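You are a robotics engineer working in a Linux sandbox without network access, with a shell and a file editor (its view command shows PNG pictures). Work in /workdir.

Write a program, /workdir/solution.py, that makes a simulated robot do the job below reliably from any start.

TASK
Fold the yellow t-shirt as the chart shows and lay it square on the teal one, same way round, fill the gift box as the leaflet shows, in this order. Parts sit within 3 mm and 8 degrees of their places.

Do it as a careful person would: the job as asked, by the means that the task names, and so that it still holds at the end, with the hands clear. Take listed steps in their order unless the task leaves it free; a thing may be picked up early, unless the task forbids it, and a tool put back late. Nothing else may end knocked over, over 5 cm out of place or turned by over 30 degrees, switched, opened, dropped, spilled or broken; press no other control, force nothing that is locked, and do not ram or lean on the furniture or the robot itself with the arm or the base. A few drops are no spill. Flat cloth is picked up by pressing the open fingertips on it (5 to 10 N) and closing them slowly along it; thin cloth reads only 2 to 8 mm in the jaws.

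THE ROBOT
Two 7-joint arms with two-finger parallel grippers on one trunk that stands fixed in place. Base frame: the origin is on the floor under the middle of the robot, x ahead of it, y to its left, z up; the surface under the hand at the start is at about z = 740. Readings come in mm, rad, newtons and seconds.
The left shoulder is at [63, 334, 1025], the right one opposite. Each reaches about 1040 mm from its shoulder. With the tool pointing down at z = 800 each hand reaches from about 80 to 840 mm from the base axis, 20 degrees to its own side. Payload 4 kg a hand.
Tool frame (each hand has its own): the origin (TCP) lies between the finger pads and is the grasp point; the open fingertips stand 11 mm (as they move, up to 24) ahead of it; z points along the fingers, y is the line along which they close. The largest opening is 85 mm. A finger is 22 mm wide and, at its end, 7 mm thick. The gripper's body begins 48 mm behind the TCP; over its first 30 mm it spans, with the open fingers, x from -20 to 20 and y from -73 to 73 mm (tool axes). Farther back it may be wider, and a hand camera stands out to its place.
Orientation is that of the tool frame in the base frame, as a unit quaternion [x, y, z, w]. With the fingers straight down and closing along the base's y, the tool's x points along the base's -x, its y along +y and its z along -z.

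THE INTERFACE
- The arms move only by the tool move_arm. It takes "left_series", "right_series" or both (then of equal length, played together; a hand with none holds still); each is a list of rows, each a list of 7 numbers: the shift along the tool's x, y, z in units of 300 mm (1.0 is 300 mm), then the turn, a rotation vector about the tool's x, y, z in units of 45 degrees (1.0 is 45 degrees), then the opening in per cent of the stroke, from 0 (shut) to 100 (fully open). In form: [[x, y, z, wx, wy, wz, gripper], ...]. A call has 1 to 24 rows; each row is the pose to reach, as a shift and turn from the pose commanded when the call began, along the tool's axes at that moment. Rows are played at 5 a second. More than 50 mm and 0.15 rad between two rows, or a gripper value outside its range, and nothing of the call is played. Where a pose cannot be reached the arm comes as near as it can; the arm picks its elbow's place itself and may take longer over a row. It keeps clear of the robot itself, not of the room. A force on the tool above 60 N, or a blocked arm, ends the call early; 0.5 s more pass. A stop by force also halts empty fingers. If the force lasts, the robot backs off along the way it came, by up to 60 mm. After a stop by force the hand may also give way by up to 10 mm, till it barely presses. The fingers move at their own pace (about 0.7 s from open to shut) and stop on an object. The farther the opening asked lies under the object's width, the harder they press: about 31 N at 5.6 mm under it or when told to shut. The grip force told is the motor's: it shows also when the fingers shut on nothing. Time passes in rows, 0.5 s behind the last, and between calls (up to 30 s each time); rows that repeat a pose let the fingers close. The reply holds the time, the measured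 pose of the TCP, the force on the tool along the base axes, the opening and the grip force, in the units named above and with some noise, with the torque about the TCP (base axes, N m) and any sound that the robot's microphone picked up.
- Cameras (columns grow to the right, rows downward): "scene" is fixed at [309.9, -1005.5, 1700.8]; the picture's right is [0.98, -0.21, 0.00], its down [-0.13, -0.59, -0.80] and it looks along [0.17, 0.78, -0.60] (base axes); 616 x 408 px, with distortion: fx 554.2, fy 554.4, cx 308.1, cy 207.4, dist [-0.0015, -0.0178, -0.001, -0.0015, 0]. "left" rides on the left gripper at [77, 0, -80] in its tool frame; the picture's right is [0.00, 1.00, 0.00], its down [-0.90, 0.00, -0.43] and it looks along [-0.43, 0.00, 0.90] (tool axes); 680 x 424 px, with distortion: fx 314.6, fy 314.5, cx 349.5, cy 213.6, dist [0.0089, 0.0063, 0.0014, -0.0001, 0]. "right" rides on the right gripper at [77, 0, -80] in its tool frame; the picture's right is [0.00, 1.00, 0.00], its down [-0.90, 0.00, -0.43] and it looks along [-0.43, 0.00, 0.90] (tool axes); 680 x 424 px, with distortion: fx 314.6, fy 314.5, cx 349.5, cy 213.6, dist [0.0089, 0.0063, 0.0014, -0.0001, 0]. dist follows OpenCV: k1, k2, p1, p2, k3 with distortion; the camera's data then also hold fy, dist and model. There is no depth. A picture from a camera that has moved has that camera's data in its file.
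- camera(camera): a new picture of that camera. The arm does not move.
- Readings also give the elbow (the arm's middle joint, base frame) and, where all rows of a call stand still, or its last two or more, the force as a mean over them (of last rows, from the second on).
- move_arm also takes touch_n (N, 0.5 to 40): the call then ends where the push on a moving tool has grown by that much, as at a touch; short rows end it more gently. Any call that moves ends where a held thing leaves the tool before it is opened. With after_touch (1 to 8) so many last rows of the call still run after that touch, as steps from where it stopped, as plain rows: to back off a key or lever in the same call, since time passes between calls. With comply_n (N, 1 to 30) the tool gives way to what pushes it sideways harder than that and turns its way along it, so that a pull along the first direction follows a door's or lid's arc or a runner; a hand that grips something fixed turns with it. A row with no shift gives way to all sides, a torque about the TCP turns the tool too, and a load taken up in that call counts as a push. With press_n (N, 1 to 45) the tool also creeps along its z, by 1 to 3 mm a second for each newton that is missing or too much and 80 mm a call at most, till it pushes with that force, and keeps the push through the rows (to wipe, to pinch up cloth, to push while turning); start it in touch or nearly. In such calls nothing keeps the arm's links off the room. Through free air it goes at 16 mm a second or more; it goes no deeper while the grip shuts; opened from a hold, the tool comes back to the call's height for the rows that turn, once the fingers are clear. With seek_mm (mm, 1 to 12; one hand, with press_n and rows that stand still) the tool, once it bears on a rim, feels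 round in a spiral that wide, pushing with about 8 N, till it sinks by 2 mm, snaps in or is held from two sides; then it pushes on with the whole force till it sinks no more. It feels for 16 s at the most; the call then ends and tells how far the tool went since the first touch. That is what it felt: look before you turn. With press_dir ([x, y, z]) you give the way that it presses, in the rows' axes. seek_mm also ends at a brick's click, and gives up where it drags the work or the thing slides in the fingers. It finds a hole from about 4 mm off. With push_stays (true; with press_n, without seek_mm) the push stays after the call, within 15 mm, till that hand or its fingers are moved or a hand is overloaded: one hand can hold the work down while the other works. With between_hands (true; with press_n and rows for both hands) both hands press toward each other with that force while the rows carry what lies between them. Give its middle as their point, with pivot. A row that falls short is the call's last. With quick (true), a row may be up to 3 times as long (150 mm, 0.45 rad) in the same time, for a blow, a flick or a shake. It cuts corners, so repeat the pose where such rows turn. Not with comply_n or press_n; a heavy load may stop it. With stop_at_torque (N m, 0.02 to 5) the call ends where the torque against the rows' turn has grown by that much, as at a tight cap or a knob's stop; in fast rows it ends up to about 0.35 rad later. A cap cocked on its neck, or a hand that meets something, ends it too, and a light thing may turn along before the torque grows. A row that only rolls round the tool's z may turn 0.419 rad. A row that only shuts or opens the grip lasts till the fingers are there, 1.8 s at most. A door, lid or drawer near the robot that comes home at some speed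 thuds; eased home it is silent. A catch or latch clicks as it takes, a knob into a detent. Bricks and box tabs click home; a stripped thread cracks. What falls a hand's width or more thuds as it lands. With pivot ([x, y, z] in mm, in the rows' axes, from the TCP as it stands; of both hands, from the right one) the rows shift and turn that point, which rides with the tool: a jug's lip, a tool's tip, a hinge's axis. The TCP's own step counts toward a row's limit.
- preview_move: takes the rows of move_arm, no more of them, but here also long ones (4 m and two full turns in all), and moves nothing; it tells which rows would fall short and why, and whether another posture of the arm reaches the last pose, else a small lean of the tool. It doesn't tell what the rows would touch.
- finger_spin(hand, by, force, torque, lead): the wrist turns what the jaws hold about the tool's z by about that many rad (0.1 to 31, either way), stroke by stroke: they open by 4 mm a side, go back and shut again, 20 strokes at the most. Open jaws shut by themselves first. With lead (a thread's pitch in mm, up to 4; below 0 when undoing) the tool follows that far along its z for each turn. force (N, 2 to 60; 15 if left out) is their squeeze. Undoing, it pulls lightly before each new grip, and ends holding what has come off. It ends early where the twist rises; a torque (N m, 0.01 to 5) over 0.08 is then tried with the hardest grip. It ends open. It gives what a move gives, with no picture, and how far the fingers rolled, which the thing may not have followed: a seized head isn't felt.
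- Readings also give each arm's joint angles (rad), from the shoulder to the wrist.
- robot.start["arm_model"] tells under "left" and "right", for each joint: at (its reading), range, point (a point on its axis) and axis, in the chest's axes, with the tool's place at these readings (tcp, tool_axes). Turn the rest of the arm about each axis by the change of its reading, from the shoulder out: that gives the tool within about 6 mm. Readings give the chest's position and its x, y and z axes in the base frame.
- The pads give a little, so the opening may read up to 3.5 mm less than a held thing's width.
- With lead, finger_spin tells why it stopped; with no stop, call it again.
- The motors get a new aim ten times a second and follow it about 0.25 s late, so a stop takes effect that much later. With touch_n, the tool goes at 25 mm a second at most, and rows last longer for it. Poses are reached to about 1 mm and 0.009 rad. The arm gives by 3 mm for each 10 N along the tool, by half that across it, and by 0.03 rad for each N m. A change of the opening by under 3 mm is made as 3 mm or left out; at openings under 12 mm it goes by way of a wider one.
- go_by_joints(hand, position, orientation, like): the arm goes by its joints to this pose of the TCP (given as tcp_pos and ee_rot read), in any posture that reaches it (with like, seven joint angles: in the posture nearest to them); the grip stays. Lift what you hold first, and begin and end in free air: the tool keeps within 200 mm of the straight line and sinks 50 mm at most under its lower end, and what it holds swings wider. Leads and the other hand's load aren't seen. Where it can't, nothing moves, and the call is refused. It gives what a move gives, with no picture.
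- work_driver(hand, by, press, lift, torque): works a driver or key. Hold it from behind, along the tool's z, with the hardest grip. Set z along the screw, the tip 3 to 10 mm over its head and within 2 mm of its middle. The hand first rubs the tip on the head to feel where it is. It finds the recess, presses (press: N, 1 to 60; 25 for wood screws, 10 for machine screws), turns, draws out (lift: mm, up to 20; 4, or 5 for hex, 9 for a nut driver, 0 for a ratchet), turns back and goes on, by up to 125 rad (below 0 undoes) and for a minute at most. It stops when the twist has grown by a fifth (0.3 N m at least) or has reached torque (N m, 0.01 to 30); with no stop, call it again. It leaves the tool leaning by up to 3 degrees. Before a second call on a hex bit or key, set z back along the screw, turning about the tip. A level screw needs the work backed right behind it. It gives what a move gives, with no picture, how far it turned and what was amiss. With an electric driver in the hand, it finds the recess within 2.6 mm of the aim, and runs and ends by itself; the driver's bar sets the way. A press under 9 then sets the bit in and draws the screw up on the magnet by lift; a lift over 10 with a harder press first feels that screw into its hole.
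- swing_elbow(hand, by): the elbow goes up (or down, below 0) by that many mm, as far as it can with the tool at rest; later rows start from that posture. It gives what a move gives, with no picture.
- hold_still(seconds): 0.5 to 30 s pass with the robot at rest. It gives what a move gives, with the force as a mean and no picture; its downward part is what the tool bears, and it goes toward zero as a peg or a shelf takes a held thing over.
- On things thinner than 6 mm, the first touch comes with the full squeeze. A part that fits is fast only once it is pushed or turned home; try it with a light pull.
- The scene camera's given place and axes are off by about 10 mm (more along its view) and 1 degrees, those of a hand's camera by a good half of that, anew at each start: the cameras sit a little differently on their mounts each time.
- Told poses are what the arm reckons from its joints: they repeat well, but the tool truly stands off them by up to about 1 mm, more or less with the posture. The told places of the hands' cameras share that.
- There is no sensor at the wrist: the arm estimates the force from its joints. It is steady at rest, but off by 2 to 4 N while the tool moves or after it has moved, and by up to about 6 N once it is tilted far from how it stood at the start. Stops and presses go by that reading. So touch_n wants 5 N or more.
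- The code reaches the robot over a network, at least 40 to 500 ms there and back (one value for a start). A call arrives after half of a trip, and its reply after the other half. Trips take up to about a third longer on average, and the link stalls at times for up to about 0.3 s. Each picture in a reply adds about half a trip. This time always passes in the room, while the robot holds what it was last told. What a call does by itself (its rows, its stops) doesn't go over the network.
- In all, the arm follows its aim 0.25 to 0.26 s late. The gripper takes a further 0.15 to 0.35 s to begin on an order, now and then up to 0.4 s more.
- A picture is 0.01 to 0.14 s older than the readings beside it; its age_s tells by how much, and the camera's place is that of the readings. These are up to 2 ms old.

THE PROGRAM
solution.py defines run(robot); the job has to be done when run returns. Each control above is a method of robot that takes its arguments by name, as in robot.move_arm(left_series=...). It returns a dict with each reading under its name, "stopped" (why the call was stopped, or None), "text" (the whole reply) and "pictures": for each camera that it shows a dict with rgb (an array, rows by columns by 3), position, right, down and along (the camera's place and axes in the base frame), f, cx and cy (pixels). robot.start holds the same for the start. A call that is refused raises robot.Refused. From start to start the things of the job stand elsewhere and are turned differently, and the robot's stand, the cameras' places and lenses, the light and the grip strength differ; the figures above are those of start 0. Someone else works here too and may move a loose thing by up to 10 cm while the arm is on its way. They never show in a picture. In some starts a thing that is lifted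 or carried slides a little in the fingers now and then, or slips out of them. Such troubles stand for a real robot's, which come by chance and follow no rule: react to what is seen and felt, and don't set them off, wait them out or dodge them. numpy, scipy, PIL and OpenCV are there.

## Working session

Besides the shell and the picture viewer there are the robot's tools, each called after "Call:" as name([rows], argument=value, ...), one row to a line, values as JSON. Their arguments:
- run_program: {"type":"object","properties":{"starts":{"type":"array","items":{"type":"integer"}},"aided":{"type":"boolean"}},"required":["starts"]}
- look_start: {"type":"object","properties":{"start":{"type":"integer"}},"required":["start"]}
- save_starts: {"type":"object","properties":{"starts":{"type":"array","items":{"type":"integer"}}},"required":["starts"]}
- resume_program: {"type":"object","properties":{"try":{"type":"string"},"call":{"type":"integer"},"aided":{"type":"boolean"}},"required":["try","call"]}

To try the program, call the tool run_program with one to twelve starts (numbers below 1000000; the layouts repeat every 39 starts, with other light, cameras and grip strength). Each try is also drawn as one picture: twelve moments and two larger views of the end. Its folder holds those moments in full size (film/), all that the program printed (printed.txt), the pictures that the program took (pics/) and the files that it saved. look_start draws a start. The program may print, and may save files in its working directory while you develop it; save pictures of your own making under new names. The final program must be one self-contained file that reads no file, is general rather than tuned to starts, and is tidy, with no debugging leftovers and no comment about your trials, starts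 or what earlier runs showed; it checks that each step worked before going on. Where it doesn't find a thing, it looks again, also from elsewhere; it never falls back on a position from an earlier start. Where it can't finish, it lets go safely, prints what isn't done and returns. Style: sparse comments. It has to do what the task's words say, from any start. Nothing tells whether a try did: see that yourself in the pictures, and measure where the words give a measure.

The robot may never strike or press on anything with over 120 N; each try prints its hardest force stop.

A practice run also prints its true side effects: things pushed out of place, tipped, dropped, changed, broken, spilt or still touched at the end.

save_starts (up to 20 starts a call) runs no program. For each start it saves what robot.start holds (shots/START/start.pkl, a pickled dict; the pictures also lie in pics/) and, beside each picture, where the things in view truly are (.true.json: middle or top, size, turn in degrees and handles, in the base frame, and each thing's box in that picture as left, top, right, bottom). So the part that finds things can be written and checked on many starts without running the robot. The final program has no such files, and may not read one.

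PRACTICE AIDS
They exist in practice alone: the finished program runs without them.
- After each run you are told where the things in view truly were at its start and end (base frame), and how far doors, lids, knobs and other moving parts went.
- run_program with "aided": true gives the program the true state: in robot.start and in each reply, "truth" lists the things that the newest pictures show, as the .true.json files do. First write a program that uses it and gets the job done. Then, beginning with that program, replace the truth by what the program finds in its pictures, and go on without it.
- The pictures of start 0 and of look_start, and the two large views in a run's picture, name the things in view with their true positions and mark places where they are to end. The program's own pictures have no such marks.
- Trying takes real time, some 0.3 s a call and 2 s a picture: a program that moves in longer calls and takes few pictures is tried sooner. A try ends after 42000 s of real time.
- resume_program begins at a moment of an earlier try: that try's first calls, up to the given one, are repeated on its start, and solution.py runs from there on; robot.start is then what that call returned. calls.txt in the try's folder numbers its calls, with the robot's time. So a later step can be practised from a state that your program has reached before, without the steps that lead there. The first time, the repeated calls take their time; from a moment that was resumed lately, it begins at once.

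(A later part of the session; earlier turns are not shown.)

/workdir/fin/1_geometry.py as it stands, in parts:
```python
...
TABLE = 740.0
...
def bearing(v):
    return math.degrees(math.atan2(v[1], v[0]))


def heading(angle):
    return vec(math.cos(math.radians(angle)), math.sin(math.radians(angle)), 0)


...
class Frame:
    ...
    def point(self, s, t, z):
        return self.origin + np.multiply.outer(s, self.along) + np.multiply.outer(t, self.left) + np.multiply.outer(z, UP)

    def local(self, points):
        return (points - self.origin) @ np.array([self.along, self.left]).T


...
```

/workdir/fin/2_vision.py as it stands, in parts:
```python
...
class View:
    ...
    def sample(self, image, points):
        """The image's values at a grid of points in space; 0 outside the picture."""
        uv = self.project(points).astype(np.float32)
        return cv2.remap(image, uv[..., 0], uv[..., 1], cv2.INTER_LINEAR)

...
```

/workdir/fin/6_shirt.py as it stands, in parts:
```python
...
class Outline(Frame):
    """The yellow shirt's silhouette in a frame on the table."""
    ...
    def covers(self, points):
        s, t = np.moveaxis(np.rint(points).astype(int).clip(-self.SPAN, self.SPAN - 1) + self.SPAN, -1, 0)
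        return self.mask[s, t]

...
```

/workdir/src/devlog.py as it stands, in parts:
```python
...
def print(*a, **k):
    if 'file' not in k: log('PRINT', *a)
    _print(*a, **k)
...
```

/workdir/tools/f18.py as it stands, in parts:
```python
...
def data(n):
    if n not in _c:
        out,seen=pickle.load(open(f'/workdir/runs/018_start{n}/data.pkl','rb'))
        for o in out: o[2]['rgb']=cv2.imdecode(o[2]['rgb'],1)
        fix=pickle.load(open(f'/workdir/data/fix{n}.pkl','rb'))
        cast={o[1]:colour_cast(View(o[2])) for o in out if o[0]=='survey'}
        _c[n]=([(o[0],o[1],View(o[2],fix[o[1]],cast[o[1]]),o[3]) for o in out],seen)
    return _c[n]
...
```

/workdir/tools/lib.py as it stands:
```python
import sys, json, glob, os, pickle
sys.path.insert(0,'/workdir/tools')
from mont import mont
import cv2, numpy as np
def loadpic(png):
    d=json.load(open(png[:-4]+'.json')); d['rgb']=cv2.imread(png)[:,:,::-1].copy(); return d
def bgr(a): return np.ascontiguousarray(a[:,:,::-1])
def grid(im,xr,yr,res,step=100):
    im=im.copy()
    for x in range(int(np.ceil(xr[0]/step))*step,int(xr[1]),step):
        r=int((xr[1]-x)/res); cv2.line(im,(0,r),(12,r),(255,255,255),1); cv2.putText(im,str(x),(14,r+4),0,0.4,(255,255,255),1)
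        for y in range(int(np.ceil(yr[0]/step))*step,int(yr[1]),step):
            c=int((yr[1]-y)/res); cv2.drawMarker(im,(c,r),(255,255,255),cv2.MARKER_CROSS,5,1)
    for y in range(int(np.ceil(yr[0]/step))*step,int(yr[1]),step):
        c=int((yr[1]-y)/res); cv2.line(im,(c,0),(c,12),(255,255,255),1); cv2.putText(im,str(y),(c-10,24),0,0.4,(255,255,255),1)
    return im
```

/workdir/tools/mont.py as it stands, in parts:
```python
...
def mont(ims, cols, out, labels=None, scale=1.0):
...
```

```bash
cd /workdir; cat src/exp7.py; echo ------; cat src/exp12.py; echo -----; cat src/cloth.py
```

```text
def squeeze(A, hs):
    for k in range(4):
        for h in hs: rep(A, 'squeeze', h)
        weak = [h for h in hs if A.last[h + '_grasp_force'] < 12]
        if not weak:
            return
        A.play({h: [(A.pos[h], A.rot[h], g) for g in (4, 0)] for h in weak})

def run(robot):
    A = Arms(robot)
    H, a = heap_frame(robot)
    n = which(robot); bx, by = STARTS[n][1]
    k = [12, 25, 31, 26].index(n)
    yc = by + 470; front = bx - 470
    p = H((532, 404))
    A.ready('left', [*p, 950], down(-10 + a))
    A.ready('right', [520, -200, 1050], down(0))
    A.go(right=([540, yc-420, 1030], down(90, 100, 90)), left=([*p, 800], None, 40))
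    A.go(left=([*p, 766.5], None, 40), step=20); rep(A, 'down')
    q, r = A.pos['left'], A.rot['left']
    A.play({'left': [(q, r, g) for g in [[0], [30, 20, 0], [0], [28, 15, 0]][k]]}); rep(A, 'shut')
    A.go(left=(q + vec(0, 0, 6), None))
    squeeze(A, ['left'])
    A.go(left=([*p, 1000], None)); rep(A, 'up')
    yaw = [-75, 20][k % 2]
    A.go(left=([540, yc-40, 1380], down(yaw, 45, yaw*0.25)), hold=8); rep(A, 'lift')
    A.look('right')
    c = np.array(A.truth['own_corners'][2])
    g = c + vec(0, 5 if k % 2 else 12, 20)
    A.go(right=(g - vec(0, 100, -15), down(90, 80, 90), 70)); A.look('right')
    c = np.array(A.truth['own_corners'][2])
    g = c + vec(0, 5 if k % 2 else 12, 20)
    A.go(right=(g, None), step=35, hold=1); A.look('right')
    A.go(right=(None, None, 0)); squeeze(A, ['right'])
    xs = front + 520
    A.go(left=([600, yc + 130, 1280], down(-90, 30, -20)), right=([600, yc - 150, 1080], down(90, 50, 70)))
    half = 200
    def two(x, z, half, yl=-90, yr=90, **kw):
        pl, pr = [x, yc + half, z], [x, yc - half, z]
        A.go(left=(pl, easy('left', pl, yl)), right=(pr, easy('right', pr, yr)), **kw)
    two(xs, 1100, half, hold=2); rep(A, 'spread'); rep(A, 'spread', 'right')
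    A.look('scene')
    two(xs - 30, 1020, half, step=35)
    two(xs - 300, 830, half, step=40)
    two(front + 120, 790, half, step=40); rep(A, 'laid')
    A.go(left=(None, None, 50), right=(None, None, 50))
    A.go(left=(A.pos['left'] + vec(0, 20, 120), None), right=(A.pos['right'] + vec(0, -20, 120), None))
    A.go(left=([front+260, yc, 1120], down(0, 25, 0), 100), right=([480, yc-350, 1000], down(30))); rep(A, 'look')
    A.look('left')
    c = np.array(A.truth['own_corners'])
    cs = sorted(c[:2], key=lambda p: -p[1])
    u = (cs[0] - cs[1]); u[2] = 0; u /= np.linalg.norm(u); v = vec(-u[1], u[0], 0)
    pl, pr = cs[0] - u * 14 + v * 10, cs[1] + u * 14 + v * 10
    ll, bl = lean_for('left', [*pl[:2], 766]); lr, br = lean_for('right', [*pr[:2], 766])
    def at(p, lean, b, dz):
        s, c = math.sin(math.radians(lean)), math.cos(math.radians(lean))
        off = 24 * s - (8 * c if lean > 5 else 0)
        return vec(p[0] - off * math.cos(math.radians(b)), p[1] - off * math.sin(math.radians(b)), 742 + 24 * c + 8 * abs(s) + dz), down(b, lean, b)
    log('leans', ll, bl, lr, br)
    A.go(left=(*at(pl, ll, bl, 40), 40), right=(*at(pr, lr, br, 40), 40))
    A.go(left=at(pl, ll, bl, 0), right=at(pr, lr, br, 0), step=20); rep(A, 'down'); rep(A, 'down', 'right')
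    A.go(left=(None, None, 0), right=(None, None, 0))
    A.go(left=(A.pos['left'] + vec(0, 0, 6), None), right=(A.pos['right'] + vec(0, 0, 6), None)); squeeze(A, HANDS)
    A.look('left'); A.look('right')
    half = 122
    two(front + 300, 1000, half, -20, 40)
    two(max(front + 60, 330), 1200, half, -20, 40, hold=3); rep(A, 'hang'); rep(A, 'hang', 'right')
    A.look('scene')
    two(max(front + 100, 370), 1090, half, -20, 40, step=35)
    two(front + 420, 830, half, -10, 35, step=40)
    two(front + 500, 785, half, -10, 35, step=40); rep(A, 'laid')
    A.go(left=(None, None, 50), right=(None, None, 50))
    A.go(left=(A.pos['left'] + vec(0, 20, 120), None), right=(A.pos['right'] + vec(0, -20, 120), None))
    A.go(left=([front+270, yc, 1150], down(0, 25, 0), 100), right=([480, yc-400, 1000], down(30))); rep(A, 'look')
    A.look('left')
------


def save(name, o):
    im = o.rgb[::-1, ::-1, ::-1].copy()
    for s in range(-300, 301, 50):
        for t in range(-300, 301, 50):
            cv2.drawMarker(im, (o.span - 1 - t, o.span - 1 - s), (255, 255, 255), cv2.MARKER_CROSS, 9 if s == 0 or t == 0 else 3, 1)
    cv2.imwrite(name + '.jpg', im)


SNAP = [0]
def snap(A, tag, *cams):
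    for c in cams:
        v = A.look(c); SNAP[0] += 1
        cv2.imwrite('p%02d_%s_%s.jpg' % (SNAP[0], tag, c), v.rgb[:, :, ::-1])
    return v


def gaze(eye, target, roll):
    pos, rot = aim(eye, target, np.r_[heading(roll), 0.3])
    rot = rot * Rot.from_euler('y', -10, degrees=True)
    return np.array(eye, float) - rot.apply([77, 0, -80]), rot


def survey(A, c, z=1370, tag='sv'):
    A.go(left=(*gaze([c[0] - 20, c[1], z], [c[0] + 10, c[1], 740], 0), 100), right=(*gaze([c[0] - 40, c[1] - 300, 900], [c[0], c[1], 740], 90), 100), step=49, turn=0.149)
    snap(A, tag, 'right')
    r = A.robot.camera(camera='left'); v = View(r['pictures']['left'])
    if not hasattr(A, 'fix'):
        A.fix = mount_error(View(r['pictures']['left']), cv2.cvtColor(v.rgb, cv2.COLOR_RGB2GRAY).astype(np.float32)); log('fix', A.fix)
    t = shirt_truth(r); log('truth', {k: t[k] for k in ('centre', 'top_z', 'lies_open')}, 'sim', r.get('time_s'))
    return v.correct(A.fix)


def stances(h, points, across, least=0):
    """Grips with a level closing line that reach all the points, with how far that line is off the wanted one."""
    out = bearing(np.mean(points, 0) - shoulder(h))
    found = []
    for off in range(-165, 181, 15):
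        yaw = across + 90 + off
        if abs(wrap(yaw - out)) <= 115:
            for lean in range(least, 56, 4):
                rot = down(yaw, lean, yaw)
                if all(reaches(h, tips(p, rot), rot) for p in points):
                    found.append((abs(wrap(off, 180)) + 0.4 * lean + 0.1 * abs(wrap(yaw - out)), abs(wrap(off, 180)), yaw, lean))
                    break
    return sorted(found)


def clear(A, paths):
    t = A.robot.preview_move(**{h + '_series': A.rows(h, p) for h, p in paths.items()})['text']
    log('preview', t[:250].replace('\n', ' '))
    return 'every row is in reach' in t


def pinch(A, grips, opening=40):
    A.go(**{h: (tips(p + vec(0, 0, 45), r), r, opening) for h, (p, r, d) in grips.items()})
    A.go(**{h: (tips(p, r), r) for h, (p, r, d) in grips.items()}, step=20)
    for h in grips: rep(A, 'down', h)
    A.play({h: [(A.pos[h] + d * f, A.rot[h], g * opening) for f, g in ((0, .66), (.33, .33), (.66, 0), (1, 0))] for h, (p, r, d) in grips.items()})
    A.go(**{h: (A.pos[h] + vec(0, 0, 6), None) for h in grips})
    for h in grips: rep(A, 'up6', h)
    weak = [h for h in grips if A.last[h + '_grasp_force'] < 12]
    if weak:
        A.play({h: [(A.pos[h], A.rot[h], g) for g in (4, 0)] for h in weak})
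        for h in weak: rep(A, 'squeezed', h)


def arc(p, q, r0, r1, n=12, rise=0.8):
    d = np.linalg.norm((q - p)[:2]); hgt = q[2] - p[2]
    R = (d * d + hgt * hgt) / (2 * d); end = math.pi - math.asin(hgt / R); u = np.r_[unit((q - p)[:2]), 0]
    sl = Slerp([0, 1], Rot.concatenate([r0, r1])); out = []
    for k in range(1, n + 1):
        f = end * k / n
        x = p + u * R * (1 - math.cos(f)) + vec(0, 0, max(R * math.sin(f) * (1 - (1 - rise) * math.sin(math.pi * k / n)), 6))
        out.append((tips(x, sl(k / n)), sl(k / n), 0))
    return out


def choose(A, options, build):
    plans = {h: [(o, build(h, o[1], down(o[2], o[3], o[2]))) for o in options[h]] for h in HANDS}
    def poses(plan):
        (p, r, d), path = plan
        return [(tips(p + vec(0, 0, 60), r), r), (tips(p, r), r)] + path[1::3]
    ranked = []
    for (a, pa), (b, pb) in itertools.product(plans['left'], plans['right']):
        g = min(gap(x, y) for x, y in zip(poses(pa), poses(pb)))
        ranked.append((a[0] + b[0] + 4 * max(0, 35 - g), g, a, b, {'left': pa, 'right': pb}))
    ranked.sort(key=lambda r: r[0])
    for cost, g, a, b, plan in ranked[:10]:
        paths = {}
        for h, ((p, r, d), path) in plan.items():
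            paths[h] = [(*x, 40) for x in A.line(h, (A.pos[h], A.rot[h]), (tips(p + vec(0, 0, 60), r), r), 8)] + [(tips(p, r), r, 40)] + path[1::2]
        log('try', round(cost), 'gap', round(g), a, b)
        if clear(A, paths):
            return plan
    raise RuntimeError('no stance')


def sides(A, o, deg):
    c = o.origin
    P = lambda s, t, z=742.5: np.r_[o.at(s, t), z]
    for k in (1, -1):
        hem = o.tip(1, k); sl = o.tip(-0.2, k)
        hem = vec(np.median(o.end(1, *sorted((110 * k, 135 * k)))[1]), np.median(o.side(k, hem[0] - 40, hem[0] - 20)[1]))
        ss, ts = o.side(k, -135, -75)
        sl = vec(-105, k * np.percentile(k * ts, 40))
        log('hem', hem, 'sleeve', sl)
        pts = {'left': hem - [20, 13 * k], 'right': sl - [0, 14 * k]}
        inward = np.r_[-k * o.n, 0]
        line = {'left': 88, 'right': 93}
        def build(h, off, r):
            s, t = pts[h]
            y = r.apply([0, 1, 0]); d = y * (y @ inward) * 15
            free = max(abs(t) - d @ inward - line[h] - 9 - 50 * math.sin(math.radians(off)) ** 2, 22)
            q = P(s, k * (line[h] - math.sqrt(free ** 2 - 18 ** 2)), 768)
            return (P(s, t), r, d), arc(P(s, t) + d, q, r, down(posture(h, q, r)[0], 38, deg + 90) if h == 'right' and k < 0 else r)
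        options = {h: stances(h, [P(*pts[h]), P(pts[h][0], 0, 790)], deg + 90) for h in HANDS}
        plans = choose(A, options, build)
        A.go(**{h: (tips(g[0] + vec(0, 0, 60), g[1]), g[1], 40) for h, (g, path) in plans.items()})
        pinch(A, {h: g for h, (g, path) in plans.items()})
        A.play({h: path for h, (g, path) in plans.items()})
        log('ends', [(h, ((A.pos[h] + A.rot[h].apply([0, 0, 24]))[:2] - c) @ o.n) for h in HANDS])
        snap(A, 'held', 'left', 'right')
        A.go(left=(None, None, 30), right=(None, None, 30))
        A.go(**{h: (A.pos[h] + 10 * inward + vec(0, 0, 50), None) for h in HANDS})
        snap(A, 'let', 'left', 'right')
        A.go(**{h: (tips(P(pts[h][0], k * 115, 800), A.rot[h]), None, 0) for h in HANDS})
        A.go(**{h: (tips(P(pts[h][0], k * 105, 763), A.rot[h]), None, 0) for h in HANDS})
        A.go(**{h: (tips(P(pts[h][0], k * {'left': 15, 'right': -20}[h], 763), A.rot[h]), None, 0) for h in HANDS}, step=20)
        A.go(**{h: (A.pos[h] + vec(0, 0, 70), None) for h in HANDS})
        v = survey(A, c)
        o = Outline(v, c, deg, z=748); save('s%d' % (2 - (k > 0)), o)
        log('sides', [[int(np.median(o.side(k, s, s + 20)[1])) for k in (1, -1)] for s in (-180, -100, 0, 100, 180)], 'ends', o.tip(1, 0), o.tip(-1, 0))
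    return o


def hem_up(A, o, deg):
    c = o.origin
    P = lambda s, t, z=742.5: np.r_[o.at(s, t), z]
    hem = np.median(o.end(1, -60, 60)[1]); top = o.tip(-1, 0)[0]
    pts = {h: vec(hem - 13, np.median(o.side(k, hem - 40, hem - 15)[1]) - 18 * k) for h, k in zip(HANDS, (1, -1))}
    back = np.r_[-o.a, 0]; fold = top + 222
    def build(h, off, r):
        s, t = pts[h]
        y = r.apply([0, 1, 0]); d = y * (y @ back) * 15
        free = s - d @ back - fold - 18 - 50 * math.sin(math.radians(off)) ** 2
        q = P(fold - math.sqrt(free ** 2 - 30 ** 2), t + d[:2] @ o.n, 790)
        return (P(s, t), r, d), arc(P(s, t) + d, q, r, down(posture(h, P(s, t), r)[0]), 16, 0.75)
    plans = choose(A, {h: stances(h, [P(*pts[h])], deg) for h in HANDS}, build)
    A.go(**{h: (tips(g[0] + vec(0, 0, 60), g[1]), g[1], 40) for h, (g, path) in plans.items()})
    pinch(A, {h: g for h, (g, path) in plans.items()})
    A.play({h: path[:8] for h, (g, path) in plans.items()})
    snap(A, 'mid', 'left', 'right', 'scene')
    A.play({h: path[8:] for h, (g, path) in plans.items()})
    snap(A, 'held', 'left', 'right')
    A.go(left=(None, None, 40), right=(None, None, 40))
    A.go(**{h: (A.pos[h] + 45 * back - vec(0, 0, 6), None) for h in HANDS}, step=20)
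    A.go(**{h: (A.pos[h] + vec(0, 0, 70), None) for h in HANDS})
    v = survey(A, o.at(-110, 0), z=1150)
    o = Outline(v, c, deg, z=755); save('s3', o)
    return o


def turn_over(A, o, deg, bx, by):
    P = lambda s, t, z=742.5: np.r_[o.at(s, t), z]
    top = o.tip(-1, 0)[0]; fold = np.median(o.end(1, -60, 60)[1])
    log('packet', top, fold, [[int(np.median(o.side(k, s, s + 20)[1])) for k in (1, -1)] for s in (-190, -120, -50)])
    back = np.r_[-o.a, 0]
    pts = {}
    for h, k in zip(HANDS, (1, -1)):
        t = np.median(o.side(k, fold - 50, fold - 20)[1]) - 18 * k
        pts[h] = vec(np.median(o.end(1, t - 10, t + 10)[1]) - 10, t)
    def build(h, off, r):
        y = r.apply([0, 1, 0]); d = y * (y @ back) * 17
        p = P(*pts[h], 748)
        return (p, r, d), [(tips(p + d + vec(-40, 0, 300) * f, r), r, 0) for f in (.25, .5, .75, 1)]
    plans = choose(A, {h: stances(h, [P(*pts[h])], deg) for h in HANDS}, build)
    A.go(**{h: (tips(g[0] + vec(0, 0, 60), g[1]), g[1], 50) for h, (g, path) in plans.items()})
    pinch(A, {h: g for h, (g, path) in plans.items()}, 50)
    snap(A, 'pk', 'left', 'right')
    half = np.linalg.norm(A.pos['left'] - A.pos['right']) / 2 + 2
    yaws = {h: posture(h, A.pos[h], A.rot[h])[0] - deg for h in HANDS}
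    L = fold - top - 25
    def two(x, y, z, **kw):
        g = {}
        for h, k in (('left', 1), ('right', -1)):
            p = vec(x, y + k * half, z); r = easy(h, p + vec(0, 0, 24), yaws[h]); g[h] = (p - r.apply([0, 0, 24]), r)
        A.go(**g, **kw)
    m = o.at(fold - 30, 0)
    two(m[0] - 50, m[1], 742 + 130, step=35)
    two(m[0] - 110, m[1], 742 + 330, step=35, hold=2); rep(A, 'hang'); rep(A, 'hang', 'right')
    snap(A, 'hang', 'scene', 'left', 'right')
    near, yt = bx - 3 - 111, by + 55
    two(near + 100, yt, 770 + L + 90)
    two(near + 232, yt, 770 + L + 25, hold=3); snap(A, 'over', 'scene')
    two(near + 20, yt, 770 + 40, step=25); rep(A, 'laid'); rep(A, 'laid', 'right')
    snap(A, 'laid', 'left', 'right', 'scene')
    A.go(left=(None, None, 45), right=(None, None, 45))
    A.go(**{h: (A.pos[h] + vec(-20, 0, 90), None) for h in HANDS})
    A.go(left=(*gaze([bx - 100, yt + 330, 930], [bx, yt, 770], -90), 100), right=(*gaze([bx - 30, yt, 1130], [bx, yt, 770], 0), 100))
    v = snap(A, 'end', 'left', 'right'); log('truth', A.truth)
    save('s4', Outline(v, vec(bx - 3, yt), 0, z=785))


def run(robot):
    A = Arms(robot)
    c, deg = vec(560, 232), 3
    v = survey(A, c)
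    o, deg = body_frame(v, c, deg); save('s0', o)
    o = sides(A, o, deg)
    o = hem_up(A, o, deg)
    turn_over(A, o, deg, 720, -230)
-----


TABLE = 740.0


def unit(v):
    return np.asarray(v, float) / np.linalg.norm(v)


def bearing(v):
    return math.degrees(math.atan2(v[1], v[0]))


def heading(deg):
    return vec(math.cos(math.radians(deg)), math.sin(math.radians(deg)))


def wrap(deg, period=360):
    return (deg + period / 2) % period - period / 2


def shoulder(h):
    return vec(60, 330 if h == "left" else -330, 1025)


def yellowness(rgb):
    r, g, b = cv2.split(cv2.GaussianBlur(rgb, (0, 0), 0.7).astype(np.float32) + 4)
    return np.minimum((r - b) / (r + g + b) - 0.17, np.minimum(g / r - 0.52, 1.05 - g / r))


class Outline:
    """The shirt's silhouette in a frame on the table: s runs along the bearing, t to its left."""

    def __init__(self, view, origin, deg, z=TABLE + 3, span=330):
        self.origin, self.a, self.n, self.span = np.array(origin[:2], float), heading(deg), heading(deg + 90), span
        S, T = np.meshgrid(np.arange(-span, span), np.arange(-span, span), indexing="ij")
        pts = np.dstack([self.origin + S[..., None] * self.a + T[..., None] * self.n, np.full(S.shape, z)])
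        uv = view.project(pts).astype(np.float32)
        self.rgb = cv2.remap(view.rgb, uv[..., 0], uv[..., 1], cv2.INTER_LINEAR)
        m = (cv2.remap(yellowness(view.rgb), uv[..., 0], uv[..., 1], cv2.INTER_LINEAR, borderValue=-1) > 0).astype(np.uint8)
        m = cv2.morphologyEx(m, cv2.MORPH_OPEN, np.ones((5, 5), np.uint8))
        c = max(cv2.findContours(m, cv2.RETR_EXTERNAL, cv2.CHAIN_APPROX_NONE)[0], key=cv2.contourArea)
        self.mask = cv2.drawContours(np.zeros_like(m), [c], -1, 1, -1)
        self.edge = c[:, 0, ::-1].astype(float) - span

    def at(self, s, t):
        return self.origin + s * self.a + t * self.n

    def side(self, sign, s0, s1):
        e = self.edge[(self.edge[:, 0] >= s0) & (self.edge[:, 0] <= s1)]
        ss = np.unique(e[:, 0])
        return ss, np.array([sign * (sign * e[e[:, 0] == s, 1]).max() for s in ss])

    def end(self, sign, t0, t1):
        e = self.edge[(self.edge[:, 1] >= t0) & (self.edge[:, 1] <= t1)]
        ts = np.unique(e[:, 1])
        return ts, np.array([sign * (sign * e[e[:, 1] == t, 0]).max() for t in ts])

    def tip(self, ds, dt):
        return self.edge[np.argmax(self.edge @ [ds, dt])]


def body_frame(view, origin, deg):
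    """Outline in the frame of the shirt's body, with the origin 220 mm from the middle of the hem."""
    for _ in range(2):
        o = Outline(view, origin, deg)
        hem = np.median(o.end(1, -80, 80)[1])
        fits = [np.polyfit(*o.side(k, hem - 220, hem - 40), 1) for k in (1, -1)]
        mid = (fits[0] + fits[1]) / 2
        origin, deg = o.at(hem - 220, np.polyval(mid, hem - 220)), deg + math.degrees(math.atan(mid[0]))
    return Outline(view, origin, deg), deg


def reaches(h, p, rot, most=712):
    return 290 < np.linalg.norm(p - rot.apply([0, 0, 310]) - shoulder(h)) < most


def tips(p, rot):
    """TCP that brings the lowest edge of the shut fingertips to p."""
    x, y = rot.apply(np.eye(3)[:2])[:, 2]
    return np.array(p, float) - rot.apply([-11 * np.clip(x / 0.15, -1, 1), -7 * np.clip(y / 0.15, -1, 1), 24])


def stance(h, points, yaw, period=180):
    """The most upright grip, with its camera as near to yaw as may be, in which the hand reaches all the points."""
    far = max(points, key=lambda p: np.linalg.norm((p - shoulder(h))[:2]))
    out = bearing(far - shoulder(h))
    yaw = out + wrap(yaw - out, period)
    for lean in range(0, 70, 3):
        for dev in ([yaw - out] if lean == 0 else [np.clip(yaw - out, -25, 25)]):
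            rot = down(out + dev, lean, out + dev)
            if all(reaches(h, tips(p, rot), rot) for p in points):
                return rot
    return rot


def links(h, p, rot):
    """Points along the arm with its elbow up, each with the radius of the arm there."""
    top, wrist = shoulder(h), p - rot.apply([0, 0, 310])
    d = min(np.linalg.norm(wrist - top), 734)
    u = unit(wrist - top)
    ahead = (d * d + 421 ** 2 - 314 ** 2) / (2 * d)
    elbow = top + u * ahead + unit(vec(0, 0, 1) - u * u[2]) * math.sqrt(max(421 ** 2 - ahead ** 2, 0))
    palm = p - rot.apply([0, 0, 110])
    arm = np.vstack([np.linspace(top, elbow, 9), np.linspace(elbow, wrist, 7), np.linspace(wrist, palm, 5)])
    hand = p + rot.apply([(0, 40, -60), (0, -40, -60), (75, 25, -85), (75, -25, -85), (0, 0, 0)])
    return np.vstack([arm, hand]), np.r_[np.full(16, 55), np.full(5, 45), np.full(5, 25)]


def gap(left, right):
    """Clearance between the arms in these two poses."""
    (a, ra), (b, rb) = links("left", *left[:2]), links("right", *right[:2])
    return (np.linalg.norm(a[:, None] - b, axis=2) - ra[:, None] - rb).min()
```

```bash
cd /workdir; cat tools/cap.py; cat tools/mont.py; cat tools/f18.py; ls runs; ls tools; cat tools/t9.py; nproc; free -g
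```

```text
import sys,time; sys.path.insert(0,'/workdir/tools')
from lib import *
from mont import mont
exec(''.join(open(f).read() for f in sorted(glob.glob('/workdir/fin/[0-8]*.py'))))
np.set_printoptions(precision=1,suppress=True,linewidth=200)
def cap(run,n):
    h,c,p,t,L=pickle.load(open(f'/workdir/runs/{run}/cap/{n:03d}.pkl','rb'))
    p['rgb']=cv2.imdecode(p['rgb'],1)
    o=f'/workdir/runs/{run}/optics.pkl'
    v=View(p,*(pickle.load(open(o,'rb')).get(h,()) if os.path.exists(o) else ()))
    v.hand,v.caller,v.truth,v.last,v.n=h,c,{x['name']:x for x in t or []},L,n
    return v
def caps(run,key=''):
    out=[]
    for f in sorted(glob.glob(f'/workdir/runs/{run}/cap/*.pkl')):
        if key in pickle.load(open(f,'rb'))[1]: out.append(cap(run,int(os.path.basename(f)[:-4])))
    return out
def show(ims,cols,labels=None,scale=1.0):
    mont([np.ascontiguousarray(i[:,:,::-1]) if i.ndim==3 else i for i in ims],cols,'/workdir/view/a.png',labels,scale)
import os
if __name__=='__main__' and len(sys.argv)>3:
    run,cols,scale=sys.argv[1],int(sys.argv[2]),float(sys.argv[3])
    vs=sum([[cap(run,int(a))] if a.isdigit() else caps(run,a) for a in sys.argv[4:]],[])
    show([v.rgb for v in vs],cols,['%d %s %s'%(v.n,v.hand[0],v.caller.split('<')[0]) for v in vs],scale)
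import sys, cv2, numpy as np
def mont(ims, cols, out, labels=None, scale=1.0):
    ims=[cv2.imread(i) if isinstance(i,str) else i for i in ims]
    if scale!=1: ims=[cv2.resize(i,None,fx=scale,fy=scale,interpolation=cv2.INTER_AREA if scale<1 else cv2.INTER_CUBIC) for i in ims]
    h=max(i.shape[0] for i in ims); w=max(i.shape[1] for i in ims)
    rows=(len(ims)+cols-1)//cols
    M=np.zeros((rows*h,cols*w,3),np.uint8)
    for k,i in enumerate(ims):
        if i.ndim==2: i=cv2.cvtColor(i,cv2.COLOR_GRAY2BGR)
        r,c=divmod(k,cols); M[r*h:r*h+i.shape[0],c*w:c*w+i.shape[1]]=i
        if labels: 
            cv2.putText(M,str(labels[k]),(c*w+4,r*h+18),0,0.6,(0,0,0),4);cv2.putText(M,str(labels[k]),(c*w+4,r*h+18),0,0.6,(255,255,255),1)
    cv2.imwrite(out,M)
if __name__=='__main__':
    import os
    mont(sys.argv[4:],int(sys.argv[2]),sys.argv[1],[os.path.basename(s) for s in sys.argv[4:]],float(sys.argv[3]))
import sys,time; sys.path.insert(0,'/workdir/tools')
from lib import *
exec(''.join(open(f).read() for f in sorted(glob.glob('/workdir/fin/[0-9]*.py'))))
N=[0,3,5,9,11,16,22,26,31,35]
NAMES={'glasses case':'small glasses case','strap tin':'strap tin','mist bottle':'lens mist bottle','wipes box':'wipes box','sun stick':'sun stick'}
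_c={}
def data(n):
    if n not in _c:
        out,seen=pickle.load(open(f'/workdir/runs/018_start{n}/data.pkl','rb'))
        for o in out: o[2]['rgb']=cv2.imdecode(o[2]['rgb'],1)
        fix=pickle.load(open(f'/workdir/data/fix{n}.pkl','rb'))
        cast={o[1]:colour_cast(View(o[2])) for o in out if o[0]=='survey'}
        _c[n]=([(o[0],o[1],View(o[2],fix[o[1]],cast[o[1]]),o[3]) for o in out],seen)
    return _c[n]
def get(n,tag): return [(v,t) for g,h,v,t in data(n)[0] if g==tag]
np.set_printoptions(precision=1,suppress=True,linewidth=200)
004_start0
005_start0
006_start0
007_start0
008_start0
008_start10
008_start4
009_start0
010_start11
010_start12
010_start16
010_start25
010_start26
010_start30
010_start31
010_start32
011_start12
011_start25
011_start26
011_start31
012_start25
013_start25
014_start0
014_start11
014_start16
014_start22
014_start26
014_start3
014_start31
014_start9
015_start25
016_start25
017_start25
018_start0
018_start11
018_start16
018_start22
018_start26
018_start3
018_start31
018_start35
018_start5
018_start9
019_start40
019_start44
019_start51
020_start1
021_start12
021_start15
021_start2
021_start23
021_start3
021_start4
021_start5
021_start6
022_start15
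022_start7
022_start8
022_start9
cap.py
d14.py
d18.py
f18.py
fing.py
fing2.py
lib.py
mont.py
plan.py
starts.json
t1.py
t2.py
t3.py
t4.py
t5.py
t6.py
t7.py
t8.py
t9.py
exec(open('/workdir/tools/f18.py').read())
def ev(part):
    E=[];Q=[]
    for n in N:
        g,h,v,_=[d for d in data(n)[0] if d[0]==NAMES[part.name].split()[-1]][0]; t=data(n)[1][NAMES[part.name]]
        pose,q=find_part(v,part,lambda p:np.linalg.norm(p-t['centre'])<30)
        x=unit(at(-v.axes[1],0)); E.append(((pose.p-t['centre'])@x,(pose.p-t['centre'])@np.cross(UP,x))); Q.append(q)
    return np.round(np.mean(E,0),2).tolist(),np.round(np.std(E,0),2).tolist(),round(float(np.mean(Q)),3)
for r in (10,13,16):
  for d in (0,1,2): print(r,d,ev(PARTS[0]._replace(solids=[block(125-d,50-d,38,r)])))
for z in (-17,-5,2,10): print(z,ev(PARTS[1]._replace(solids=[drum(40,z,17)])))
for p in PARTS[2:]: print(p.name,ev(p))
for d,z in ((19,17),(19,19),(20,19)): print(d,z,ev(PARTS[2]._replace(solids=[drum(27.5,-43,z),drum(d,z,43)])))
2
               total        used        free      shared  buff/cache   available
Mem:               3           0           3           0           0           3
Swap:              0           0           0
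```

```bash
cd /workdir; ls runs/011_start25 runs/011_start25/pics runs/011_start25/film runs/011_start12/pics; cat runs/011_start25/calls.txt | head -60; cat runs/011_start25/printed.txt | head -60; cat tools/lib.py; cat tools/starts.json | head -c 2500
```

```text
runs/011_start25:
calls.txt
film.png
log.txt
printed.txt
solution.py
1 6.3 s go_by_joints
2 14.8 s go_by_joints
3 19.0 s move_arm
4 20.1 s move_arm
5 27.6 s move_arm
6 28.6 s move_arm
7 29.9 s move_arm
8 32.6 s move_arm
9 36.9 s move_arm
10 37.2 s camera
11 39.4 s move_arm
12 39.8 s camera
13 41.5 s move_arm
14 41.7 s camera
15 47.5 s move_arm
16 49.0 s move_arm
17 53.3 s move_arm
18 55.6 s move_arm
19 55.8 s camera
20 57.3 s move_arm
21 60.6 s move_arm
22 61.8 s move_arm
23 64.0 s move_arm
24 65.3 s move_arm
25 68.6 s move_arm
26 68.8 s camera
27 71.5 s move_arm
28 72.5 s move_arm
29 74.7 s move_arm
30 75.5 s move_arm
31 75.7 s camera
32 75.9 s camera
33 78.0 s move_arm
34 80.7 s move_arm
35 80.9 s camera
36 82.4 s move_arm
37 85.4 s move_arm
38 87.5 s move_arm
39 89.8 s move_arm
40 91.4 s move_arm
41 94.4 s move_arm
42 94.5 s camera
import sys, json, glob, os, pickle
sys.path.insert(0,'/workdir/tools')
from mont import mont
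import cv2, numpy as np
def loadpic(png):
    d=json.load(open(png[:-4]+'.json')); d['rgb']=cv2.imread(png)[:,:,::-1].copy(); return d
def bgr(a): return np.ascontiguousarray(a[:,:,::-1])
def grid(im,xr,yr,res,step=100):
    im=im.copy()
    for x in range(int(np.ceil(xr[0]/step))*step,int(xr[1]),step):
        r=int((xr[1]-x)/res); cv2.line(im,(0,r),(12,r),(255,255,255),1); cv2.putText(im,str(x),(14,r+4),0,0.4,(255,255,255),1)
        for y in range(int(np.ceil(yr[0]/step))*step,int(yr[1]),step):
            c=int((yr[1]-y)/res); cv2.drawMarker(im,(c,r),(255,255,255),cv2.MARKER_CROSS,5,1)
    for y in range(int(np.ceil(yr[0]/step))*step,int(yr[1]),step):
        c=int((yr[1]-y)/res); cv2.line(im,(c,0),(c,12),(255,255,255),1); cv2.putText(im,str(y),(c-10,24),0,0.4,(255,255,255),1)
    return im
{"0": {"key": [531.7, 310.8, 1034.7, 441.6, -127.3, 1051.2], "box": [720.0, -130.0]}, "1": {"key": [421.9, 183.0, 1073.3, 506.9, -197.4, 1020.6], "box": [670.0, -130.0]}, "2": {"key": [525.6, 138.4, 1015.4, 478.5, -257.5, 1001.3], "box": [770.0, -180.0]}, "3": {"key": [520.3, 155.1, 1014.7, 432.7, -330.1, 1080.2], "box": [720.0, -230.0]}, "4": {"key": [497.3, 219.8, 1045.9, 501.3, -209.1, 1016.6], "box": [720.0, -130.0]}, "5": {"key": [454.0, 72.1, 1076.3, 454.5, -299.1, 1068.0], "box": [770.0, -280.0]}, "6": {"key": [440.2, 132.0, 1063.7, 486.3, -240.7, 1065.5], "box": [720.0, -230.0]}, "7": {"key": [437.9, 140.8, 1067.3, 469.6, -273.2, 1005.0], "box": [670.0, -180.0]}, "8": {"key": [419.7, 187.7, 1100.1, 519.9, -158.2, 1006.0], "box": [720.0, -130.0]}, "9": {"key": [469.7, 274.0, 1098.5, 433.3, -153.6, 1073.0], "box": [720.0, -80.0]}, "10": {"key": [524.7, 293.4, 994.1, 440.4, -132.3, 1061.5], "box": [720.0, -80.0]}, "11": {"key": [515.2, 172.3, 1019.9, 467.3, -278.5, 1020.4], "box":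 [670.0, -180.0]}, "12": {"key": [376.4, -2.6, 1052.1, 424.3, -340.7, 1090.3], "box": [670.0, -380.0]}, "13": {"key": [419.9, 187.2, 1075.3, 497.0, -220.5, 1039.4], "box": [770.0, -180.0]}, "14": {"key": [502.0, 208.2, 1048.2, 428.3, -167.8, 1068.4], "box": [720.0, -80.0]}, "15": {"key": [464.4, 282.1, 1036.0, 452.3, -82.4, 1040.3], "box": [670.0, -30.0]}, "16": {"key": [502.0, 209.2, 1021.3, 430.1, -162.7, 1084.7], "box": [670.0, -80.0]}, "17": {"key": [483.4, 247.8, 1069.9, 497.6, -219.5, 1054.4], "box": [670.0, -80.0]}, "18": {"key": [501.2, 209.6, 1041.7, 495.3, -223.7, 1031.8], "box": [720.0, -130.0]}, "19": {"key": [509.5, 188.9, 1026.6, 550.2, -380.6, 1029.5], "box": [670.0, -180.0]}, "20": {"key": [501.3, 208.3, 1025.6, 425.8, -173.8, 1080.0], "box": [720.0, -180.0]}, "21": {"key": [507.2, 194.0, 1023.8, 480.3, -255.3, 1069.4], "box": [670.0, -130.0]}, "22": {"key": [415.9, 196.0, 1076.3, 407.4, -214.4, 1089.2], "box": [720, -130]}, "23": {"key": [502.4, 207.5, 1019.8, 509.2, -191.0, 1018.5], "box": [770.0, -80.0]}, "24": {"key": [441.4, 130.4, 1057.8, 412.5, -203.7, 1093.4], "box": [770, -130]}, "25": {"key": [529.6, 123.6, 1003.1, 426.3, -337.5, 1080.0], "box": [720.0, -230.0]}, "26": {"key": [444.5, 117.0, 1081.0, 421.3, -184.8, 1073.7], "box": [670.0, -180.0]}, "27": {"key": [438.3, 138.6, 1088.9, 476.9, -260.3, 1066.5], "box": [720.0, -130.0]}, "28": {"key": [506.2, 197.5, 1021.2, 417.4, -192.5, 1077.6], "box": [770, -130]}, "29": {"key": [482.5, 248.7, 1076.3, 5ls: cannot access 'runs/011_start25/pics': No such file or directory
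ls: cannot access 'runs/011_start25/film': No such file or directory
ls: cannot access 'runs/011_start12/pics': No such file or directory
```

View /workdir/runs/011_start25/film.png

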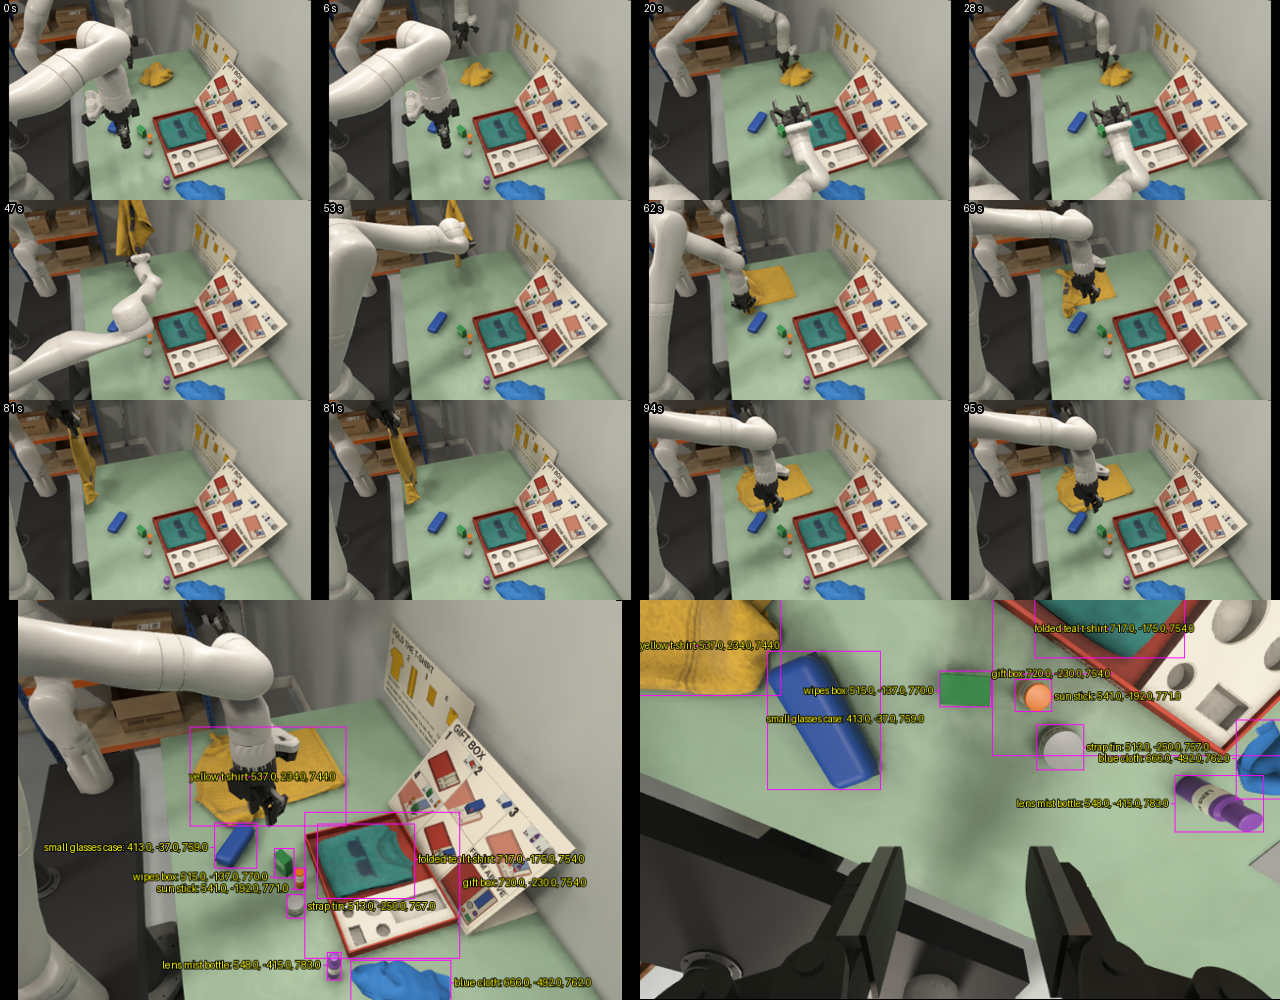

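```bash
cd /workdir; cat runs/011_start25/log.txt | cut -c1-260 | head -70; cat runs/011_start12/log.txt | cut -c1-260 | head -70
```

```text
down real 18 sim 20.1  [658.8 339.5 766.8] [0.2 0.4 1.3] 34.6 0.4 [[690, 275, 750], [717, 272, 741], [727, 209, 741], [675, 349, 741], [775, 296, 743]] 0.22
shut real 109 sim 27.6  [658.  339.5 767.8] [0.6 0.9 1.9] 6.8 10.2 [[689, 275, 750], [716, 272, 741], [727, 209, 741], [665, 338, 740], [774, 297, 743]] 0.22
squeeze real 121 sim 28.6  [657.6 339.8 772.5] [ 0.6  0.4 -2.2] 6.8 10.4 [[689, 275, 751], [716, 272, 741], [727, 209, 741], [665, 337, 741], [774, 297, 743]] 0.22
squeeze real 137 sim 29.9  [657.6 339.8 772.6] [ 0.5  0.3 -2.3] 5.7 30.2 [[689, 275, 751], [716, 272, 741], [727, 209, 741], [665, 336, 741], [773, 297, 743]] 0.22
up real 170 sim 32.6  [657.3 339.4 999.8] [-1.7  0.2 -1.9] 5.7 30.1 [[680, 306, 742], [718, 281, 741], [727, 209, 741], [664, 335, 968], [715, 328, 757]] 0.17
lift real 227 sim 36.9  [ 540.5  199.8 1379. ] [-0.6 -0.9 -1.6] 5.3 29.6 [[625, 214, 1093], [568, 253, 938], [577, 192, 947], [569, 202, 1358], [650, 163, 1152]] 0.13
squeeze real 367 sim 47.5  [580.4 202.1 968.1] [ 0.6 -1.1  1. ] 2.7 10.1 [[620, 215, 1094], [565, 267, 940], [584, 210, 942], [569, 203, 1359], [651, 173, 1151]] 0.12
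squeeze real 391 sim 49.0  [580.4 202.1 968.1] [ 0.6 -1.1  1.1] 2.3 38.1 [[620, 215, 1094], [565, 267, 939], [584, 210, 943], [569, 203, 1359], [651, 175, 1151]] 0.12
spread real 480 sim 55.6  [ 770.3  439.8 1100. ] [-1.   1.  -0.6] 5.3 28.2 [[785, 404, 790], [780, 106, 788], [780, 21, 1085], [783, 433, 1066], [820, 191, 1025]] 0.19
spread real 480 sim 55.6  [ 769.9   40.7 1099.8] [0.8 1.8 1.4] 2.3 38.0 [[785, 404, 790], [780, 106, 788], [780, 21, 1085], [783, 433, 1066], [820, 191, 1025]] 0.19
laid real 571 sim 61.8  [370.6 439.7 790.9] [ 0.1 -1.4 -0.5] 4.9 27.7 [[655, 411, 742], [660, 94, 745], [372, 16, 778], [373, 432, 754], [451, 196, 760]] 0.65
look real 594 sim 68.6  [ 510.2  239.4 1120. ] [-1.8 -0.8 -0.9] 85.1 0.1 [[655, 411, 742], [660, 94, 745], [372, 13, 760], [375, 430, 743], [460, 197, 758]] 0.67
leans 0 6.516082320457467 6 36.58941264357698
down real 601 sim 72.5  [644.8 396.6 766. ] [-1.7 -0.6  0.2] 34.6 0.1 [[655, 411, 742], [660, 94, 741], [372, 13, 760], [375, 430, 743], [460, 197, 758]] 0.67
down real 601 sim 72.5  [654.1 111.6 767.1] [ 0.5 -0.4  1. ] 34.6 0.0 [[655, 411, 742], [660, 94, 741], [372, 13, 760], [375, 430, 743], [460, 197, 758]] 0.67
squeeze real 627 sim 75.5  [645.5 396.4 771.5] [-1.6 -1.8 -0.4] 3.0 37.6 [[657, 398, 747], [649, 106, 746], [375, 12, 759], [378, 427, 743], [466, 195, 757]] 0.65
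squeeze real 627 sim 75.5  [654.4 111.2 772.8] [-0.9  2.  -0.4] 2.7 37.7 [[657, 398, 747], [649, 106, 746], [375, 12, 759], [378, 427, 743], [466, 195, 757]] 0.65
hang real 676 sim 80.7  [ 329.5  362.2 1199.3] [-0.6 -0.9 -1. ] 3.0 38.0 [[341, 358, 1174], [324, 113, 1173], [342, 84, 851], [308, 420, 844], [324, 233, 776]] 0.15
hang real 676 sim 80.7  [ 329.6  117.5 1199.8] [ 0.   0.2 -0.9] 2.7 37.4 [[341, 358, 1174], [324, 113, 1173], [342, 84, 851], [308, 420, 844], [324, 233, 776]] 0.15
laid real 739 sim 87.5  [749.4 361.8 785. ] [-0.7 -0.4 -1.7] 3.0 37.2 [[761, 360, 761], [750, 118, 758], [460, 59, 741], [411, 447, 762], [339, 225, 742]] 0.91
look real 757 sim 94.4  [ 519.8  240.1 1149.9] [-1.4  0.3 -1.4] 84.7 0.0 [[758, 399, 742], [762, 97, 745], [460, 59, 741], [410, 447, 761], [339, 224, 742]] 0.94
down real 21 sim 22.9  [516.4 130.7 766.9] [-1.9 -1.2  1.1] 33.9 0.1 [[570, 83, 750], [597, 90, 741], [630, 37, 741], [527, 146, 740], [641, 136, 743]] 0.23
shut real 115 sim 28.8  [516.2 130.7 768.3] [-1.9 -0.8  4. ] 5.9 16.0 [[570, 83, 750], [596, 90, 741], [630, 37, 741], [524, 132, 740], [640, 136, 743]] 0.22
squeeze real 133 sim 30.0  [516.2 130.9 772.6] [-1.3  0.6 -2.6] 5.9 16.2 [[570, 83, 750], [596, 90, 741], [630, 37, 741], [524, 131, 741], [640, 136, 743]] 0.22
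up real 170 sim 32.9  [515.8 130.5 999.2] [-2.  -1.4 -1.7] 5.9 15.9 [[550, 97, 744], [594, 100, 741], [630, 37, 741], [525, 129, 964], [574, 144, 756]] 0.18
lift real 232 sim 38.3  [ 539.8   50.2 1379.8] [-0.9 -1.5 -6.1] 4.7 35.7 [[538, -1, 1091], [622, 9, 940], [555, 37, 936], [562, 38, 1354], [541, -36, 1138]] 0.11
squeeze real 390 sim 50.5  [557.   51.  955.9] [-0.9 -3.2  0.9] 2.7 14.3 [[540, 1, 1091], [621, 10, 939], [553, 30, 936], [562, 38, 1354], [541, -34, 1137]] 0.11
spread real 463 sim 55.1  [ 720.   290.  1099.5] [-0.9 -0.7 -1.5] 4.7 36.1 [[806, 231, 799], [720, -51, 787], [711, -134, 1112], [728, 284, 1064], [680, 58, 972]] 0.23
spread real 463 sim 55.1  [ 719.7 -109.6 1099.8] [-0.9 -2.7  0.1] 2.7 14.0 [[806, 231, 799], [720, -51, 787], [711, -134, 1112], [728, 284, 1064], [680, 58, 972]] 0.23
laid real 572 sim 61.9  [319.8 290.1 790.3] [-0.3  0.  -0.6] 4.3 35.8 [[605, 278, 742], [624, -43, 751], [316, -133, 807], [319, 284, 752], [342, 45, 742]] 0.69
look real 606 sim 68.9  [ 460.1   89.9 1119.7] [-0.9 -0.6 -1.9] 85.0 0.1 [[604, 278, 742], [624, -43, 751], [282, -127, 741], [324, 289, 741], [342, 45, 742]] 0.73
leans 0 -7.09690818614596 0 28.501262513122967
down real 612 sim 74.6  [594.8 262.9 766.8] [-0.7 -1.5 -2.1] 33.9 0.0 [[604, 278, 742], [623, -43, 742], [282, -127, 741], [324, 289, 741], [342, 45, 742]] 0.73
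down real 612 sim 74.6  [613.4 -29.5 766.6] [ 0.1 -2.4  1.7] 33.9 0.0 [[604, 278, 742], [623, -43, 742], [282, -127, 741], [324, 289, 741], [342, 45, 742]] 0.73
squeeze real 697 sim 83.1  [595.  263.  771.5] [-2.7 -2.9 -2.3] 2.0 35.4 [[603, 262, 746], [616, -28, 747], [286, -130, 741], [326, 290, 741], [342, 45, 742]] 0.72
squeeze real 697 sim 83.1  [613.4 -29.3 771.6] [-1.1 -1.2  1.5] 3.1 35.7 [[603, 262, 746], [616, -28, 747], [286, -130, 741], [326, 290, 741], [342, 45, 742]] 0.72
hang real 753 sim 89.5  [ 330.1  212.8 1199.4] [-1.7 -1.5 -1.5] 2.0 36.1 [[338, 210, 1174], [333, -31, 1175], [356, -69, 850], [347, 279, 847], [307, 69, 777]] 0.2
hang real 753 sim 89.5  [ 330.2  -32.5 1200. ] [-0.3 -2.6 -0.6] 3.1 35.6 [[338, 210, 1174], [333, -31, 1175], [356, -69, 850], [347, 279, 847], [307, 69, 777]] 0.2
laid real 809 sim 97.3  [700.  212.2 784.5] [-1.3 -1.2 -5.4] 2.0 35.6 [[708, 211, 759], [703, -31, 761], [407, -63, 741], [382, 273, 741], [328, 64, 742]] 0.82
look real 826 sim 105.0  [ 470.3   90.4 1149.2] [-0.9 -1.1 -0.9] 85.0 0.1 [[705, 222, 750], [712, -55, 742], [407, -63, 741], [382, 273, 741], [328, 64, 742]] 0.83
```

```bash
cd /workdir; cat > tools/t10.py <<'EOF'
exec(open('/workdir/tools/f18.py').read())
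print([ (d[0],d[1]) for d in data(0)[0]])
ims=[]
def cuffs(self):
    a, d = np.mgrid[-38:39:2, -10:15:2]
    inside = (np.abs(a) < CUFF / 2 - 3) & (d > 1)
    corners = inside & (np.abs(a) > CUFF / 2 - 10) & (d < 9)
    beside = (np.abs(a) > CUFF / 2 + 3) & (d > 1)
    ahead = d < -1
    found = []
    for p, chord in list(zip(self.edge, np.roll(self.edge, -18, 0) - np.roll(self.edge, 18, 0)))[::2]:
        inward = bearing(chord) + 90
        cloth = self.covers(p + a[..., None] * heading(inward - 90)[:2] + d[..., None] * heading(inward)[:2])
        found.append((2 - cloth[inside].mean() - cloth[corners].mean() + cloth[beside].mean() + cloth[ahead].mean(), self.point(*p, TABLE), self.yaw + inward))
    return sorted(found, key=lambda cuff: cuff[0])
for n in N:
    vs=[d for d in data(n)[0] if d[0]=='heap']
    if not vs: continue
    v=vs[0][2]; t=data(n)[1]['yellow t-shirt']
    o=Outline(v,t['centre'],0)
    c=cuffs(o); best=[c[0]]
    for x in c:
        if all(np.linalg.norm(x[1]-b[1])>40 for b in best): best.append(x)
        if len(best)==3: break
    print(n,[(round(b[0],3),b[1][:2],round(b[2])) for b in best])
    im=np.ascontiguousarray(v.sample(v.rgb,o.grid))
    for k,b in enumerate(best):
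        s,tt=(o.local(b[1])+400).astype(int); cv2.circle(im,(tt,s),5,[(255,0,0),(0,0,255),(0,0,0)][k],-1)
    ims.append(im[230:570,230:570][::-1,::-1][:,:,::-1].copy())
mont(ims,4,'/workdir/view/a.png')
EOF
rm -f view/a.png; python3 tools/t10.py
```

```text
[('survey', 'left'), ('survey', 'right'), ('heap', 'left'), ('pocket', 'right'), ('pocket', 'right'), ('pocket', 'right'), ('pocket', 'right'), ('case', 'left'), ('tin', 'right'), ('bottle', 'right'), ('stick', 'right'), ('box', 'left')]
0 [(np.float64(0.0), array([526., 404.]), -11), (np.float64(0.071), array([579., 480.]), -57), (np.float64(0.12), array([538., 280.]), 57)]
3 [(np.float64(0.0), array([597., 319.]), 3), (np.float64(0.089), array([628., 405.]), -42), (np.float64(0.107), array([639., 202.]), 70)]
5 [(np.float64(0.0), array([724., 287.]), -38), (np.float64(0.089), array([803., 329.]), -82), (np.float64(0.141), array([677., 170.]), 30)]
9 [(np.float64(0.018), array([547., 434.]), -38), (np.float64(0.087), array([501., 317.]), 30), (np.float64(0.089), array([628., 477.]), -82)]
11 [(np.float64(0.018), array([576., 335.]), -38), (np.float64(0.125), array([655., 377.]), -82), (np.float64(0.141), array([528., 221.]), 29)]
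16 [(np.float64(0.054), array([477., 378.]), -13), (np.float64(0.107), array([532., 451.]), -59), (np.float64(0.148), array([481., 255.]), 56)]
22 [(np.float64(0.0), array([612., 355.]), -11), (np.float64(0.079), array([622., 232.]), 57), (np.float64(0.112), array([665., 430.]), -57)]
26 [(np.float64(0.0), array([501., 299.]), -14), (np.float64(0.074), array([502., 174.]), 54), (np.float64(0.107), array([559., 368.]), -61)]
31 [(np.float64(0.0), array([564., 395.]), -30), (np.float64(0.107), array([639., 448.]), -73), (np.float64(0.156), array([534., 275.]), 37)]
35 [(np.float64(0.0), array([605., 241.]), -21), (np.float64(0.107), array([668., 306.]), -65), (np.float64(0.112), array([595., 118.]), 49)]
```

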